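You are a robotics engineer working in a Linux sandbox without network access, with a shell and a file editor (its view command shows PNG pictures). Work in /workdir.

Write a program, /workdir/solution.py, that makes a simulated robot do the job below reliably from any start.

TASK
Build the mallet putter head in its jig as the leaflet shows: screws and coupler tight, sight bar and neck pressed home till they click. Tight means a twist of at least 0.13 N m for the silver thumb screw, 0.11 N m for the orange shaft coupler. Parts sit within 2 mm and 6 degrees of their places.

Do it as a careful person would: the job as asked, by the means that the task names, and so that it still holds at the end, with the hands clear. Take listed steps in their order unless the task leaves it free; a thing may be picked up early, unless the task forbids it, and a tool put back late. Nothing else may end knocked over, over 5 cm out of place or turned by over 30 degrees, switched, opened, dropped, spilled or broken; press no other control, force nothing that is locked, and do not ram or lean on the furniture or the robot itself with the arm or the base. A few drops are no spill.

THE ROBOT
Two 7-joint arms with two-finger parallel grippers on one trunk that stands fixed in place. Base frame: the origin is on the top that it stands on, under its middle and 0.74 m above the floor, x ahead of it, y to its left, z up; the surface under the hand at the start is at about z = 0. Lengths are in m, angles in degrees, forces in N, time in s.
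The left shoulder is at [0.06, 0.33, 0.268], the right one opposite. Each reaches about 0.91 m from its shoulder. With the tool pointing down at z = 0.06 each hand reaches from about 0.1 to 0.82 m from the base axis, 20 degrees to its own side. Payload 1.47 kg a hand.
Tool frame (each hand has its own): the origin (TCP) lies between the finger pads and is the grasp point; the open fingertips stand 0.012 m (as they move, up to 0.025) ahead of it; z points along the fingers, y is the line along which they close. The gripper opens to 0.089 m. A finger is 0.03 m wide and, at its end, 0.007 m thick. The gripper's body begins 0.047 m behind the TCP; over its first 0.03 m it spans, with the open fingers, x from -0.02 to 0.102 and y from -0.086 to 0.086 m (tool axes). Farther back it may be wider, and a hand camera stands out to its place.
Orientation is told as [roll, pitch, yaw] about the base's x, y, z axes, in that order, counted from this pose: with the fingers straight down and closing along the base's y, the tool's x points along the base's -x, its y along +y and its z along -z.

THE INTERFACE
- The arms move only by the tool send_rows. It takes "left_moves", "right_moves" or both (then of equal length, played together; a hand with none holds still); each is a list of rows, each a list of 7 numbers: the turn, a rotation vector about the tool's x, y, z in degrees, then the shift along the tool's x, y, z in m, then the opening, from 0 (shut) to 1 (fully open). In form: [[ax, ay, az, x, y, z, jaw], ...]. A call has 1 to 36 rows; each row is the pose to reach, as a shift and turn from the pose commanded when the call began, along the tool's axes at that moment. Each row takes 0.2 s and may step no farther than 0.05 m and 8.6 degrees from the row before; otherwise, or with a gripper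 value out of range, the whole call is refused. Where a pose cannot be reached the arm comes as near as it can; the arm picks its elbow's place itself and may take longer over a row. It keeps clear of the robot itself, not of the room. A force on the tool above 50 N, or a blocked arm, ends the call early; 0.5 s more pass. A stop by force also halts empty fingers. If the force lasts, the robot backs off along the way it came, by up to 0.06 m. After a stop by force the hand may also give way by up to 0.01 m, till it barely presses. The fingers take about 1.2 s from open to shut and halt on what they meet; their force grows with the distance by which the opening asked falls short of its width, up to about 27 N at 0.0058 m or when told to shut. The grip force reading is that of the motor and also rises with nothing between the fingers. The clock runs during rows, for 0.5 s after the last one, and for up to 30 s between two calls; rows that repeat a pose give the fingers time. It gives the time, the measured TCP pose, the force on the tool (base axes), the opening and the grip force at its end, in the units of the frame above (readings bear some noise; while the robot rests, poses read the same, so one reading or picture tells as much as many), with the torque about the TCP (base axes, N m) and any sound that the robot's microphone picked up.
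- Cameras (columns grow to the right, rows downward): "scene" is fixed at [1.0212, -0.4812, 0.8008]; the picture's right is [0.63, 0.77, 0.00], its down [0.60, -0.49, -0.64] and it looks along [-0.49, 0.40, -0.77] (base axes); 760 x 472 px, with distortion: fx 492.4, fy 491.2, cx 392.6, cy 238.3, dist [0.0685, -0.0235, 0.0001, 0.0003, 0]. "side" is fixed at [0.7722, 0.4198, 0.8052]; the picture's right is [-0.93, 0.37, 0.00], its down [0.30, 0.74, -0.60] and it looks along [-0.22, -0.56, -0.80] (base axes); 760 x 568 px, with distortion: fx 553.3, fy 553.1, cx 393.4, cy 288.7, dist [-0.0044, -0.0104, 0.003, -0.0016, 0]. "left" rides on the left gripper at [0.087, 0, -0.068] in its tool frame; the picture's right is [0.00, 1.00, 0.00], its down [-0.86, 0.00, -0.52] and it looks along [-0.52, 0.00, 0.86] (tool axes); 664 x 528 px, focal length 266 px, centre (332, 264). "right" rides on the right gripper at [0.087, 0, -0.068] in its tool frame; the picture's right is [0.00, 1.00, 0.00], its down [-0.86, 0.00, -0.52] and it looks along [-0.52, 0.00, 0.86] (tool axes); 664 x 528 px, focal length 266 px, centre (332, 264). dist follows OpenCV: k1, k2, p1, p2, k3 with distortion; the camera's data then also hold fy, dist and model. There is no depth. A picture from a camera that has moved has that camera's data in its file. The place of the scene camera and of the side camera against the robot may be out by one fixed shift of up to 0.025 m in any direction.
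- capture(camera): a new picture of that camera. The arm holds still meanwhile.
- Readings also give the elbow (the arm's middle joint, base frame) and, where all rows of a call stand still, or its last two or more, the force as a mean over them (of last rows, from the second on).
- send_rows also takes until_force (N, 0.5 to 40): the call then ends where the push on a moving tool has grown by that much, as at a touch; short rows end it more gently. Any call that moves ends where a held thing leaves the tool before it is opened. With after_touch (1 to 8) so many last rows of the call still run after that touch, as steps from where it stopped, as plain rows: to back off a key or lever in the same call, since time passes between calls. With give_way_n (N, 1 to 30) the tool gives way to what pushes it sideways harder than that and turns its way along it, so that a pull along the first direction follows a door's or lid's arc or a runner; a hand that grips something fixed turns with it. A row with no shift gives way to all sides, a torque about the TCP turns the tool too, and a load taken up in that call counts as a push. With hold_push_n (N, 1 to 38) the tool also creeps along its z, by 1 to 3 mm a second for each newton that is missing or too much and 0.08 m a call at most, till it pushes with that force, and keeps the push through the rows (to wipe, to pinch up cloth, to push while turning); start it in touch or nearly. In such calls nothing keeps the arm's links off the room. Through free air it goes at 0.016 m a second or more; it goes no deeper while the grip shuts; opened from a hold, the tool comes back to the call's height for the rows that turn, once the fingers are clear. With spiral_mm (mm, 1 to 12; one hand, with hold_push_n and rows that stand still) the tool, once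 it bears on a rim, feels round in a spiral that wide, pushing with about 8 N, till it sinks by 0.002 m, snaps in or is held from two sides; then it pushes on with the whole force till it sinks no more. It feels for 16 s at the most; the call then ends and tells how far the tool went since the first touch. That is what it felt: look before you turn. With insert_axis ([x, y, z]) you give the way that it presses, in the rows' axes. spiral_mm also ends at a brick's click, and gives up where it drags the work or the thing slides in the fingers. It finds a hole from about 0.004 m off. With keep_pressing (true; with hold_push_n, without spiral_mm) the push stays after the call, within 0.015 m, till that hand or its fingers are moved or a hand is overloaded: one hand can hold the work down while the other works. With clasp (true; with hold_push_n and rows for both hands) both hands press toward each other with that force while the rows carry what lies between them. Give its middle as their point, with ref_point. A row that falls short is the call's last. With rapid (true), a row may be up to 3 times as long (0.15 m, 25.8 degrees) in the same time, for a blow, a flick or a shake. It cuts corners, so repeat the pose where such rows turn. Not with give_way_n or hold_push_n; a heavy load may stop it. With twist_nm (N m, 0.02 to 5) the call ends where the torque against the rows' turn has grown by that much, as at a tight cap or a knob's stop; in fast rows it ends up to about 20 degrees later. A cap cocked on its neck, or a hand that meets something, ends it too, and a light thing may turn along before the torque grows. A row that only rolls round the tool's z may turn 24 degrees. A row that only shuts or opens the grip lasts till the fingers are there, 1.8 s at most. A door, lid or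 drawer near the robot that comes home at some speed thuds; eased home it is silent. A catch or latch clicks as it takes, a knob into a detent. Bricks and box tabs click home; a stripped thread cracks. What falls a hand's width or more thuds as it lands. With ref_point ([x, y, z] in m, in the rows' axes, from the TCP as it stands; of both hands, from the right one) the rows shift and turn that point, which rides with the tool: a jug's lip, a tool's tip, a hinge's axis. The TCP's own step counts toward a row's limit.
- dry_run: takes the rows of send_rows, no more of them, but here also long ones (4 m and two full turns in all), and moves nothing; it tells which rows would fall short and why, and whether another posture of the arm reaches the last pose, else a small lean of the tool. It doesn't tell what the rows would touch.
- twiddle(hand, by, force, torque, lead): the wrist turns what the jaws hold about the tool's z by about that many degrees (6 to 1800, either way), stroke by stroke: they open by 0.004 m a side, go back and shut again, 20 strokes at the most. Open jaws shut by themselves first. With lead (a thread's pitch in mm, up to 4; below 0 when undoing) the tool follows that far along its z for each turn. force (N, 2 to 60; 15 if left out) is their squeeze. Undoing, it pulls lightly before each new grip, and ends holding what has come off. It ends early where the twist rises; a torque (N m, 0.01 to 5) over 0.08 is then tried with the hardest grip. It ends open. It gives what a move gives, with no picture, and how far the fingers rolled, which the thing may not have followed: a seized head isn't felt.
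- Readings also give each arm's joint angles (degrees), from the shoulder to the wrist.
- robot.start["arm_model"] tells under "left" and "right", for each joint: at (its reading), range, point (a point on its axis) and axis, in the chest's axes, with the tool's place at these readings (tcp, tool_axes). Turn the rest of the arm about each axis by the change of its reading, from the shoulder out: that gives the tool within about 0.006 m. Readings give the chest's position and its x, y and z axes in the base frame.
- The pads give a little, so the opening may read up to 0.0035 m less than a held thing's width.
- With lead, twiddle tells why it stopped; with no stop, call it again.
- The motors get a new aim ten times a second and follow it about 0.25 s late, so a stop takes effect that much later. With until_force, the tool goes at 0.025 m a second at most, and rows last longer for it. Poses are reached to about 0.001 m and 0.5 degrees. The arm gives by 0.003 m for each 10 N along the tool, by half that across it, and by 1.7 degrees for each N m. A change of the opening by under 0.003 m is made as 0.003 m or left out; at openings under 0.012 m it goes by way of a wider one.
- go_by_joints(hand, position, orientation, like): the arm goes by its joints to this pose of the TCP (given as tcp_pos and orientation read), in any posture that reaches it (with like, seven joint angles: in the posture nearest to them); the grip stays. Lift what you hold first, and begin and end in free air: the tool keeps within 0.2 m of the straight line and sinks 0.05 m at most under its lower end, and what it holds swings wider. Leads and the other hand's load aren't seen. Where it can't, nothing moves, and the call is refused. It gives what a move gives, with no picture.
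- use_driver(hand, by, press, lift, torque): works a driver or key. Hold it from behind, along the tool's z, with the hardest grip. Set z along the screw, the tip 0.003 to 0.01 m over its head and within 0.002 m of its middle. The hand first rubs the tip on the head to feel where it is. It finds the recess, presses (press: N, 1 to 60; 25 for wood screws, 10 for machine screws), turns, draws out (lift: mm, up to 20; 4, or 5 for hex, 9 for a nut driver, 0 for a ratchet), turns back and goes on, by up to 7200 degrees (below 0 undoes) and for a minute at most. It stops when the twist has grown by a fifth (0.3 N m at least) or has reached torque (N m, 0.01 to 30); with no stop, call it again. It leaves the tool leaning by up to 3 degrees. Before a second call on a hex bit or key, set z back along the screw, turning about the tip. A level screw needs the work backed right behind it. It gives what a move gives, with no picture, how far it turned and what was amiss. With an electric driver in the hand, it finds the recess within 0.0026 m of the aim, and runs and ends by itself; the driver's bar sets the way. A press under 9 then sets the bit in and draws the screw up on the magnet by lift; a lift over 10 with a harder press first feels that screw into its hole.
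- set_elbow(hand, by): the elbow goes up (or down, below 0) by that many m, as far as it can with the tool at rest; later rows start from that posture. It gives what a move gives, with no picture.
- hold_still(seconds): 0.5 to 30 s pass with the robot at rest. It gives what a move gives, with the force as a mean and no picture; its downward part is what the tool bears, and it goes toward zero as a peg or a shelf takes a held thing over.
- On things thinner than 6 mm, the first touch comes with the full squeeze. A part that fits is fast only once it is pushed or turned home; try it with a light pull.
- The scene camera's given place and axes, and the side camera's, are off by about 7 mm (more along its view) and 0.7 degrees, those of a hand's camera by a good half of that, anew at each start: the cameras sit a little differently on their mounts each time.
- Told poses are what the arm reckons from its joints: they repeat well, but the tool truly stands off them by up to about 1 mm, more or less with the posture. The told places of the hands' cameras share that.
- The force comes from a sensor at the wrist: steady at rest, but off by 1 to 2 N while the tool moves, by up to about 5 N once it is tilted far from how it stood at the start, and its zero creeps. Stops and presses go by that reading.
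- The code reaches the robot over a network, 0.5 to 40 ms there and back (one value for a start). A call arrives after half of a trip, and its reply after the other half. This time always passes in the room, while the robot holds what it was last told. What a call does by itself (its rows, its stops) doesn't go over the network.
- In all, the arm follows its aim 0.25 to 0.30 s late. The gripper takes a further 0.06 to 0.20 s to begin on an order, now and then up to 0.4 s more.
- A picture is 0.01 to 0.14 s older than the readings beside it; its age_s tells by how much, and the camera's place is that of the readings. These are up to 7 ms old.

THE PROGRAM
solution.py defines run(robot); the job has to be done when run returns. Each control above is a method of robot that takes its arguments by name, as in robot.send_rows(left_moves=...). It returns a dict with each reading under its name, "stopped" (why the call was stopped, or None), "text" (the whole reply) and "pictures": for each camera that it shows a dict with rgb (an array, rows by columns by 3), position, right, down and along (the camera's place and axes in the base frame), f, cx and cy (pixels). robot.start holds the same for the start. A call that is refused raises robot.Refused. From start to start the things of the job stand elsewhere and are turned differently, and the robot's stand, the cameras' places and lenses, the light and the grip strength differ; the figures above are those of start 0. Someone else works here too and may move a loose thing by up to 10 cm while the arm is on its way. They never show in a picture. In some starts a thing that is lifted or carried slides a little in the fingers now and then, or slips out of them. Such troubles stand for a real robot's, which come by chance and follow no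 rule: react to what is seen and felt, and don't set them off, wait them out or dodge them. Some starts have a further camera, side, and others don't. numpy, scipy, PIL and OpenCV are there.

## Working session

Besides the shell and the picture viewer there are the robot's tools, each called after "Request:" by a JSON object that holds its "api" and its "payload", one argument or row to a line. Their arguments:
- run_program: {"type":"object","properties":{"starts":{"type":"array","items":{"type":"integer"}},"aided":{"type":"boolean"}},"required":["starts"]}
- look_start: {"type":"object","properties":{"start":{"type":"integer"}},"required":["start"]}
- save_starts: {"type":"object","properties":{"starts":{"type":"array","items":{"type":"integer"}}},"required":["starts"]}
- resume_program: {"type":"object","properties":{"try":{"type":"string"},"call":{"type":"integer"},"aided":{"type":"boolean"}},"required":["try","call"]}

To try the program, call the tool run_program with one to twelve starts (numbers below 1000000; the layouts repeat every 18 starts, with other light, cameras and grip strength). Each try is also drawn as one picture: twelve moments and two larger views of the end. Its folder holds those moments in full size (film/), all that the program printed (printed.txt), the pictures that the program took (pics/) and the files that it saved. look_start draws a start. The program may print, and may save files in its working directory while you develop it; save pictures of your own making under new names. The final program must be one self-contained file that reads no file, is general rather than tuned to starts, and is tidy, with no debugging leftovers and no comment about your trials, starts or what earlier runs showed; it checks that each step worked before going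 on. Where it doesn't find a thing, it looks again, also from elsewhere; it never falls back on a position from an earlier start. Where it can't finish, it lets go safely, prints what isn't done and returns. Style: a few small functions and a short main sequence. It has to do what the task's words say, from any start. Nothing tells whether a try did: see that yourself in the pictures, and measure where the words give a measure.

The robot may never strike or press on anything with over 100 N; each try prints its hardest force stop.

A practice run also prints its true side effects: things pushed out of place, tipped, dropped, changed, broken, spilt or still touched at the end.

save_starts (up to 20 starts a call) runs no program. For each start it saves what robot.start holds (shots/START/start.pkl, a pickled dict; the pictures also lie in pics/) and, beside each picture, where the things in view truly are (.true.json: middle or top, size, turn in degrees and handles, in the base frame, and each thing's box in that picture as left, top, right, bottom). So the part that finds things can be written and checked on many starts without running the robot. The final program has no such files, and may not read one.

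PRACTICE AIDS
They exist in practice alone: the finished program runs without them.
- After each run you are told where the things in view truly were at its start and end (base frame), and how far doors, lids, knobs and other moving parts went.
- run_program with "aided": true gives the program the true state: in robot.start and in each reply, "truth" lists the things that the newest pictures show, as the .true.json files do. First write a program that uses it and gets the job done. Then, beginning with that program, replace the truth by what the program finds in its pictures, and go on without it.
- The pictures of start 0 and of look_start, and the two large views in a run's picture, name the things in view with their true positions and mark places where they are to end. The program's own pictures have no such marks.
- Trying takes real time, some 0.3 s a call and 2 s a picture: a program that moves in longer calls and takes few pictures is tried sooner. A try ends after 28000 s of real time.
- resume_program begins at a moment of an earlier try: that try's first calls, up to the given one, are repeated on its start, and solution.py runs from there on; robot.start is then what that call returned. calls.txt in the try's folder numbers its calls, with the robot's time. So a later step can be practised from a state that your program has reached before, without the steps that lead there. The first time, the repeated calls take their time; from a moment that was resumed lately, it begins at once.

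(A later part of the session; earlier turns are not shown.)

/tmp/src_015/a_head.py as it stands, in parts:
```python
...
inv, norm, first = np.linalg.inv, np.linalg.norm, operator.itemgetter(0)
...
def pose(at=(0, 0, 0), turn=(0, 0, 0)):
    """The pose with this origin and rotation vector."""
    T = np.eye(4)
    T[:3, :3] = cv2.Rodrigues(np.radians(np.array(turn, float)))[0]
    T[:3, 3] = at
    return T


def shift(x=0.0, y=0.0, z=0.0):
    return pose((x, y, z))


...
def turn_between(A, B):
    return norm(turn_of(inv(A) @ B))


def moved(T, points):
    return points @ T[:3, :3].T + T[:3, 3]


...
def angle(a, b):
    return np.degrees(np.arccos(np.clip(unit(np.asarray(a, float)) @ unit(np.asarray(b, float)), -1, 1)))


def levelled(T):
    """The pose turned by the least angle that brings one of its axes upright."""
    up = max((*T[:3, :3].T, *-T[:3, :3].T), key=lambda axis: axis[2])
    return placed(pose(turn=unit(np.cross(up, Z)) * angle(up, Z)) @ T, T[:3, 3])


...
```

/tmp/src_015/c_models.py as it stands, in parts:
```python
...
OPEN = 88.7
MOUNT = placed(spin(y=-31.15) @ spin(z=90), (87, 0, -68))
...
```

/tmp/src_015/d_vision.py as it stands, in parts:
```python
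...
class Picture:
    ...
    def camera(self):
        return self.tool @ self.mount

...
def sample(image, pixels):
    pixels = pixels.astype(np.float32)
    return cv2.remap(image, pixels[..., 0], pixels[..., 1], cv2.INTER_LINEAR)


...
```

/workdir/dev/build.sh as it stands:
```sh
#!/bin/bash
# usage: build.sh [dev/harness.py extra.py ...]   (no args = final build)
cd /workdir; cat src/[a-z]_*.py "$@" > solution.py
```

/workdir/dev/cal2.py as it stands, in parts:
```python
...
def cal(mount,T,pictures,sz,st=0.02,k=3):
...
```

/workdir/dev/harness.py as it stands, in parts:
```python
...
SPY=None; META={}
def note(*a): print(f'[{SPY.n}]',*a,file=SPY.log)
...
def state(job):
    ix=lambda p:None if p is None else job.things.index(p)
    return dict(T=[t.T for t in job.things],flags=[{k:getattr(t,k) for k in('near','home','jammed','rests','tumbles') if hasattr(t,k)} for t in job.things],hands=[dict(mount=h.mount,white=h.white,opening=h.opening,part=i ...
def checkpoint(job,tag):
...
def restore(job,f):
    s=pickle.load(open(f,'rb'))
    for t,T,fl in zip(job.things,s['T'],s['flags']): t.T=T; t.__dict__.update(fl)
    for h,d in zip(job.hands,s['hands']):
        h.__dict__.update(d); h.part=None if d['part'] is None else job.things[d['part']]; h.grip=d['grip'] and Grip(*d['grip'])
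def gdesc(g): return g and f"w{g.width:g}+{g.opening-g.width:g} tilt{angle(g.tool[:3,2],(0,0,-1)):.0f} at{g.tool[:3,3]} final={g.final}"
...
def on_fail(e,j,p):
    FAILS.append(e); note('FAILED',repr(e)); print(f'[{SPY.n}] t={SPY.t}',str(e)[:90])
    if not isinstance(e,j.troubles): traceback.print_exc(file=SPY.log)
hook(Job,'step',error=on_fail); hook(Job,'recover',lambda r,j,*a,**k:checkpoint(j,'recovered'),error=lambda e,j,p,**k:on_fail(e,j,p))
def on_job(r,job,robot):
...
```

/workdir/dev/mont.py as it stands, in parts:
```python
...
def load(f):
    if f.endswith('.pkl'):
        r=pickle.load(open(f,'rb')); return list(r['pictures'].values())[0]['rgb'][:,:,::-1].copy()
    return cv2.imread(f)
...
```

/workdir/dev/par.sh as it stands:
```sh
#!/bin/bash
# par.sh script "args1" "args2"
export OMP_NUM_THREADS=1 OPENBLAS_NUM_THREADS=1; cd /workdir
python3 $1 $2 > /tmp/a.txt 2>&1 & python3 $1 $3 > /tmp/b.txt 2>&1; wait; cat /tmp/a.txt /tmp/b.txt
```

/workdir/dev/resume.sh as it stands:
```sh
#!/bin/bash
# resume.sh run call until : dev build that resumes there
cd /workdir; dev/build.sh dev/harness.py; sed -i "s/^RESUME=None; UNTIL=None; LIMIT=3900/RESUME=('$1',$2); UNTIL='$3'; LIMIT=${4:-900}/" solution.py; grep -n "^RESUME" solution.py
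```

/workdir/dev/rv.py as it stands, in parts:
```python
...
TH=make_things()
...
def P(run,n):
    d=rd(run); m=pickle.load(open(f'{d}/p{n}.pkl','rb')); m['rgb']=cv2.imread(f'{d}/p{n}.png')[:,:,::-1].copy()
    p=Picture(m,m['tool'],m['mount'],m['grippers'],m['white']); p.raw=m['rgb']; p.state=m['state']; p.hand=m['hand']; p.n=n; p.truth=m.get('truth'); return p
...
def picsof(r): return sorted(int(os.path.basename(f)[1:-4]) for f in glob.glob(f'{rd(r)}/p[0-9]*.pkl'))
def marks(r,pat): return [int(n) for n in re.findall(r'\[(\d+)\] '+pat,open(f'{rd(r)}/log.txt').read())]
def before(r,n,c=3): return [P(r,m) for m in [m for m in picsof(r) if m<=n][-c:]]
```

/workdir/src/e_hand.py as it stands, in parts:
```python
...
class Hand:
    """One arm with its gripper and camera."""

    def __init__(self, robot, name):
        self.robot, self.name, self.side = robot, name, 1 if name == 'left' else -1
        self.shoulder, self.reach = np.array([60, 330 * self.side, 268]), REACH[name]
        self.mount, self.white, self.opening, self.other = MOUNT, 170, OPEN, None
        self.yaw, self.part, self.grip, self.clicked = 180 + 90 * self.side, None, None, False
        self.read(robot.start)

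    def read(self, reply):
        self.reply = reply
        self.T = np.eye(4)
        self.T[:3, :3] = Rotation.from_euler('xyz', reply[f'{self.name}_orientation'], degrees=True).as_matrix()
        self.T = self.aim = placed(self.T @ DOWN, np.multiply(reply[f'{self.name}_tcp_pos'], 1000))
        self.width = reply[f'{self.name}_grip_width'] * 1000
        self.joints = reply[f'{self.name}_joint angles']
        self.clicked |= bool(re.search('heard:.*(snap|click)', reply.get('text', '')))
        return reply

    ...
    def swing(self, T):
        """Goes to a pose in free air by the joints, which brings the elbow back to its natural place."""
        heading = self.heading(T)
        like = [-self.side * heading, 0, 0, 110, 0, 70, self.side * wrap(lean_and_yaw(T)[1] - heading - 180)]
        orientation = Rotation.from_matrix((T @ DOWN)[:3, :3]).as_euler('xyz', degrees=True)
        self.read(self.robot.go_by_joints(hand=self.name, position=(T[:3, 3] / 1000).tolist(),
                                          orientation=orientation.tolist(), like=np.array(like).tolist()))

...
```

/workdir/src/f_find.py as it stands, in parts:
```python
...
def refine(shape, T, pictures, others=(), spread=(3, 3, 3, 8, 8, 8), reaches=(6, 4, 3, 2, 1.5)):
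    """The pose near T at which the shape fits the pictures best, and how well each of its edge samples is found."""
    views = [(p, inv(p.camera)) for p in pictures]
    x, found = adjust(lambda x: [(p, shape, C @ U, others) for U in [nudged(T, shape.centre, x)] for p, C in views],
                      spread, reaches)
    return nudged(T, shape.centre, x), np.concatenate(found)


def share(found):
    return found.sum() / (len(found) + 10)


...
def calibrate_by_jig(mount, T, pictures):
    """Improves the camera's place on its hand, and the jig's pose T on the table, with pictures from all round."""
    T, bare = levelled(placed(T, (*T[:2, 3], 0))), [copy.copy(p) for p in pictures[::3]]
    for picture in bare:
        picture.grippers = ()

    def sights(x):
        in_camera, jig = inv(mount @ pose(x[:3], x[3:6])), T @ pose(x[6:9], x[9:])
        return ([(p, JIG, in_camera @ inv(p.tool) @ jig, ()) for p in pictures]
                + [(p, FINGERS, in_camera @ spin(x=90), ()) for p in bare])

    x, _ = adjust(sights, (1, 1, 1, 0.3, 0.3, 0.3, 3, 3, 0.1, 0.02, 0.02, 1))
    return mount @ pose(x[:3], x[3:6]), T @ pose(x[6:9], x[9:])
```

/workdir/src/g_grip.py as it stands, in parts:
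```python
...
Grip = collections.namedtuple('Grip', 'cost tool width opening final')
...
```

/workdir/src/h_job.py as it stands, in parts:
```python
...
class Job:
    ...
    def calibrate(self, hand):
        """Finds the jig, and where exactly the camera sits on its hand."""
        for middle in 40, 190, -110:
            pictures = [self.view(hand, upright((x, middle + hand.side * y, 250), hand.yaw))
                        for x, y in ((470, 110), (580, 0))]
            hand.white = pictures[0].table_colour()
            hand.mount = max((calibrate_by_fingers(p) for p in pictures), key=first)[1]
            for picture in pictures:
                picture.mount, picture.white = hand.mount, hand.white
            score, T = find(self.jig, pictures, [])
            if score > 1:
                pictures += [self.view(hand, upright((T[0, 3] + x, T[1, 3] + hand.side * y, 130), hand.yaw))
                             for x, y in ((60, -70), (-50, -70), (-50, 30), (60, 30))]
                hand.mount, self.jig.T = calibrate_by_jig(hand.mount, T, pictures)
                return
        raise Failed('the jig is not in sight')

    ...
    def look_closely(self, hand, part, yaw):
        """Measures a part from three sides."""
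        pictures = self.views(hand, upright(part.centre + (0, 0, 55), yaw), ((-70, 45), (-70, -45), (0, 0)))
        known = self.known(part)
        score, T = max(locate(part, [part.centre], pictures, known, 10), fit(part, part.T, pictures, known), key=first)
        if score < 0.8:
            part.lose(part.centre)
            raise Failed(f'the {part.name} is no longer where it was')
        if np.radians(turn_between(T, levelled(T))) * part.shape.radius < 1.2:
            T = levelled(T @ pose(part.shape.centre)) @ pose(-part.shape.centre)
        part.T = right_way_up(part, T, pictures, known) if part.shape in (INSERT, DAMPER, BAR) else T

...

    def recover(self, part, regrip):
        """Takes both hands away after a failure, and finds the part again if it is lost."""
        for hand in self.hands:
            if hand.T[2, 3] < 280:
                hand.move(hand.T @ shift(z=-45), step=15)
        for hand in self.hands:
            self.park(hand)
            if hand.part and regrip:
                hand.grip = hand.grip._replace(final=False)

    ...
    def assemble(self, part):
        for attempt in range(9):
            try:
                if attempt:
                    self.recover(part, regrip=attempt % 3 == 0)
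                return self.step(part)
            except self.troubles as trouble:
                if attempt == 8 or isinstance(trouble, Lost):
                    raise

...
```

```bash
cd /workdir; cat > dev/cal3.py <<'E'
exec(open('/workdir/dev/cal2.py').read().split('for run in sys.argv')[0])
for run in sys.argv[1:]:
    for k,n in enumerate(marks(run,'calibrated')):
        ps=before(run,n,6); h=ps[0].hand
        nxt=[m for m in picsof(run) if m>n][:8]; T=P(run,nxt[0]).state['T'][0]
        m0=ps[-1].mount
        for p in ps: p.mount=m0
        m,U,x=cal(m0,T,ps,1.5)
        st=pickle.load(open(f'/workdir/runs/{run}/ck{marks(run,"CHECKPOINT setup")[0]}.pkl','rb'))
        sw=[P(run,i) for i in nxt[:7]]
        for p in sw: p.mount=m
        B=st['T'][1+k]; sh=TH[1+k].shape
        B2,f=refine(sh,B,sw,spread=(3,3,3,1,1,3))
        print(run,h[0],f'jig z {U[2,3]:+.2f} xy {U[:2,3].round(1)} board z {B2[2,3]:+.2f} at {B2[:2,3].round(0)} tilt {angle(B2[:3,2],Z):.2f} share {share(f):.2f} (was {B[2,3]:+.2f})',flush=True)
E
timeout 560 dev/par.sh dev/cal3.py "015_start22 015_start27 015_start32 015_start18 015_start19" "015_start24 015_start33 015_start29 015_start21 015_start23"
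```

```text
015_start22 r jig z +1.61 xy [530.1 141.1] board z +1.18 at [ 556. -123.] tilt 0.21 share 0.52 (was -0.32)
015_start22 l jig z +0.11 xy [529.9 140.3] board z -0.15 at [569. 356.] tilt 0.05 share 0.60 (was -0.21)
015_start27 r jig z -1.88 xy [479.5 -60. ] board z -2.20 at [ 503. -329.] tilt 0.10 share 0.59 (was -0.16)
015_start27 l jig z +0.21 xy [481.  -59.5] board z +0.03 at [501. 166.] tilt 0.10 share 0.49 (was +0.07)
015_start32 r jig z +0.23 xy [530.1 -10. ] board z -0.34 at [ 553. -268.] tilt 0.06 share 0.56 (was -0.24)
015_start32 l jig z -1.20 xy [529.9 -10. ] board z -1.18 at [554. 205.] tilt 0.29 share 0.51 (was -0.11)
015_start18 r jig z -0.04 xy [530.2 -60.7] board z -0.56 at [ 561. -320.] tilt 0.05 share 0.59 (was -0.60)
015_start18 l jig z -0.42 xy [529.7 -60. ] board z -0.48 at [550. 165.] tilt 0.13 share 0.53 (was -0.42)
015_start19 r jig z +0.28 xy [530.4  90.5] board z -0.42 at [ 550. -170.] tilt 0.24 share 0.52 (was -0.32)
015_start19 l jig z -0.29 xy [529.9  90.8] board z -0.67 at [550. 316.] tilt 0.19 share 0.54 (was -0.66)
015_start24 r jig z -0.23 xy [530.   89.7] board z -0.28 at [ 550. -170.] tilt 0.07 share 0.61 (was -0.27)
015_start24 l jig z -0.80 xy [529.7  89.9] board z -0.11 at [550. 315.] tilt 0.15 share 0.48 (was +0.57)
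015_start33 r jig z +0.10 xy [529.7  90. ] board z -0.05 at [ 550. -170.] tilt 0.08 share 0.53 (was +0.03)
015_start33 l jig z +0.59 xy [530.6  90.6] board z +0.05 at [551. 316.] tilt 0.14 share 0.56 (was -0.26)
015_start29 r jig z -0.38 xy [529.8  39.8] board z -0.55 at [ 548. -228.] tilt 0.07 share 0.55 (was -0.65)
015_start29 l jig z +0.30 xy [530.   40.1] board z -0.06 at [555. 254.] tilt 0.08 share 0.55 (was -0.12)
015_start21 r jig z +0.04 xy [530.8  39.5] board z -0.16 at [ 558. -216.] tilt 0.10 share 0.53 (was -0.13)
015_start21 l jig z -0.15 xy [529.9  39.9] board z -0.44 at [539. 251.] tilt 0.15 share 0.49 (was -0.44)
015_start23 r jig z +0.07 xy [480.6 139.8] board z +0.02 at [ 500. -121.] tilt 0.08 share 0.58 (was -0.00)
015_start23 l jig z +0.35 xy [480.5 140. ] board z +0.11 at [498. 357.] tilt 0.13 share 0.50 (was +0.16)
```

```bash
cd /workdir; python3 - <<'E'
def sub(f,a,b):
    s=open(f).read(); assert s.count(a)==1,(f,a,s.count(a)); open(f,'w').write(s.replace(a,b))
sub('src/f_find.py',"(1, 1, 1, 0.3, 0.3, 0.3, 3, 3, 0.1, 0.02, 0.02, 1)","(1, 1, 1, 0.3, 0.3, 0.3, 3, 3, 1.5, 0.02, 0.02, 1)")
sub('src/e_hand.py',"self.mount, self.white, self.opening, self.other = MOUNT, 170, OPEN, None","self.mount, self.error, self.white, self.opening, self.other = MOUNT, np.zeros(3), 170, OPEN, None")
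sub('src/e_hand.py',"np.multiply(reply[f'{self.name}_tcp_pos'], 1000))","np.multiply(reply[f'{self.name}_tcp_pos'], 1000) - self.error)")
sub('src/e_hand.py',"position=(T[:3, 3] / 1000).tolist(),","position=((T[:3, 3] + self.error) / 1000).tolist(),")
sub('src/e_hand.py','"""One arm with its gripper and camera."""','"""One arm with its gripper and camera; \'error\' is how far the arm\'s own reckoning of the TCP is out."""')
sub('src/h_job.py',"""                hand.mount, self.jig.T = calibrate_by_jig(hand.mount, T, pictures)
                return
""","""                hand.mount, T = calibrate_by_jig(hand.mount, T, pictures)
                if self.jig.T is None:
                    self.jig.T = shift(z=-T[2, 3]) @ T
                hand.error = T[:3, 3] - self.jig.T[:3, 3]
                return hand.read(hand.reply)
""")
sub('src/h_job.py','"""Finds the jig, and where exactly the camera sits on its hand."""','"""Finds the jig, where exactly the camera sits on its hand, and how far the arm\'s readings are out."""')
sub('src/h_job.py',"""        if np.radians(turn_between(T, levelled(T))) * part.shape.radius < 1.2:
            T = levelled(T @ pose(part.shape.centre)) @ pose(-part.shape.centre)
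""","""        level = levelled(T @ pose(part.shape.centre)) @ pose(-part.shape.centre)
        if norm(moved(level, part.shape.corners) - moved(T, part.shape.corners), axis=1).max() < 1.2:
            T = level
""")
sub('src/h_job.py','"""Takes both hands away after a failure, and finds the part again if it is lost."""','"""Takes both hands away after a failure. With regrip, a part that is still held is to be taken anew."""')
sub('src/h_job.py',"def recover(self, part, regrip):","def recover(self, regrip):")
sub('src/h_job.py',"self.recover(part, regrip=attempt % 3 == 0)","self.recover(regrip=attempt % 3 == 0)")
sub('dev/harness.py',"dict(mount=h.mount,white","dict(mount=h.mount,error=h.error,white")
sub('dev/harness.py',"error=lambda e,j,p,**k:on_fail(e,j,p))","error=lambda e,j,**k:on_fail(e,j,None))")
sub('dev/harness.py',"h.grip=d['grip'] and Grip(*d['grip'])","h.grip=d['grip'] and Grip(*d['grip']); h.read(h.reply); h.aim=d['aim']")
E
dev/resume.sh 015_start21 263 crown; python3 -c "import solution"; awk 'length>120' src/*.py
```

```text
1475:RESUME=('015_start21',263); UNTIL='crown'; LIMIT=900; MAXFAIL=9; FAILS=[]
```

Request:
{"api": "resume_program", "payload": {
  "try": "015_start21",
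  "call": 263,
  "aided": true
}}

```text
start 21: the program ran to its end; ended at 445 s after 40 calls; force stops 0; side effects: none; picture: runs/017_start21/film.png
truly, at the start (base frame, m): gold putter weight middle [0.456, -0.27, 0.008], turned 36.0 degrees; gold putter weight middle [0.474, -0.341, 0.017], turned 52.0 degrees; blue putter weight middle [0.526, -0.326, 0.017], turned -38.0 degrees; blue putter weight middle [0.676, -0.231, 0.008], turned 59.0 degrees; white face insert middle [0.613, -0.374, 0.008], turned -27.0 degrees; red damper strip middle [0.622, -0.306, 0.017], turned -167.0 degrees; green crown plate middle [0.503, -0.142, 0.023], turned -120.0 degrees; black ferrule middle [0.593, 0.351, 0.018], turned 27.0 degrees; silver thumb screw middle [0.487, 0.172, 0.019], turned -47.0 degrees; silver thumb screw middle [0.619, 0.2, 0.019], turned 102.0 degrees; white sight bar middle [0.494, 0.375, 0.006], turned -82.0 degrees; gray putter neck middle [0.506, 0.246, 0.05], turned 98.0 degrees; orange shaft coupler middle [0.59, 0.158, 0.019], turned 142.0 degrees; putter leaflet middle [0.261, 0.069, 0.133], turned 100.0 degrees; mallet head middle [0.527, 0.04, 0.023], turned 90.0 degrees; putter jig middle [0.53, 0.04, 0.01], turned 90.0 degrees
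truly, at the end (base frame, m): gold putter weight middle [0.543, 0.08, 0.023], turned 36.0 degrees; gold putter weight middle [0.543, 0.0, 0.023], turned 45.0 degrees; blue putter weight middle [0.5, 0.057, 0.023], turned 0.0 degrees; blue putter weight middle [0.499, 0.023, 0.023], turned 19.0 degrees; white face insert middle [0.567, 0.04, 0.023], turned 90.0 degrees; red damper strip middle [0.556, 0.04, 0.023], turned -90.0 degrees; green crown plate middle [0.528, 0.041, 0.038], turned 90.0 degrees; black ferrule middle [0.593, 0.351, 0.018], turned 27.0 degrees; silver thumb screw middle [0.487, 0.172, 0.019], turned -47.0 degrees; silver thumb screw middle [0.619, 0.2, 0.019], turned 102.0 degrees; white sight bar middle [0.494, 0.375, 0.006], turned -82.0 degrees; gray putter neck middle [0.506, 0.246, 0.05], turned 98.0 degrees; orange shaft coupler middle [0.59, 0.158, 0.019], turned 142.0 degrees; mallet head middle [0.527, 0.04, 0.023], turned 90.0 degrees; putter jig middle [0.53, 0.04, 0.01], turned 90.0 degrees; putter neck board middle [0.539, 0.251, 0.012], turned 98.0 degrees
until
```

```bash
cd /workdir; cat > dev/drops.py <<'E'


# ---- dev: practice drops
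import random
LIMIT=4700; MAXFAIL=18; NDROP=5; DROPS={}
_move=Hand.move
def move(s,*goals,**k):
    r=_move(s,*goals,**k)
    if not DROPS:
        rnd=random.Random(str(SPY.start['left_tcp_pos'])+str(SPY.start['right_tcp_pos'])+str(int(SPY.start['pictures']['left']['rgb'].sum())))
        for p in rnd.sample(JOB.parts[:2]+JOB.parts[3:5]+JOB.parts[6:],NDROP): DROPS[p]=rnd.choice([1,2,2,3,3,4,4,5])
        note('DROPS',[(p.name,n) for p,n in DROPS.items()])
    if s.part in DROPS and not s.other.part and not set(k)-{'step','opening'}:
        DROPS[s.part]-=1
        if DROPS[s.part]==0:
            note('INJECT DROP',s.part.name,s.T[:3,3])
            _move(s,opening=s.width+10); _move(s,opening=0)
            note('STILL HELD')
    return r
Hand.move=move
E
dev/build.sh dev/harness.py dev/drops.py; python3 -c "import solution"; rm -rf /tmp/src_018; cp -r src /tmp/src_018
```

```text
(no output)
```

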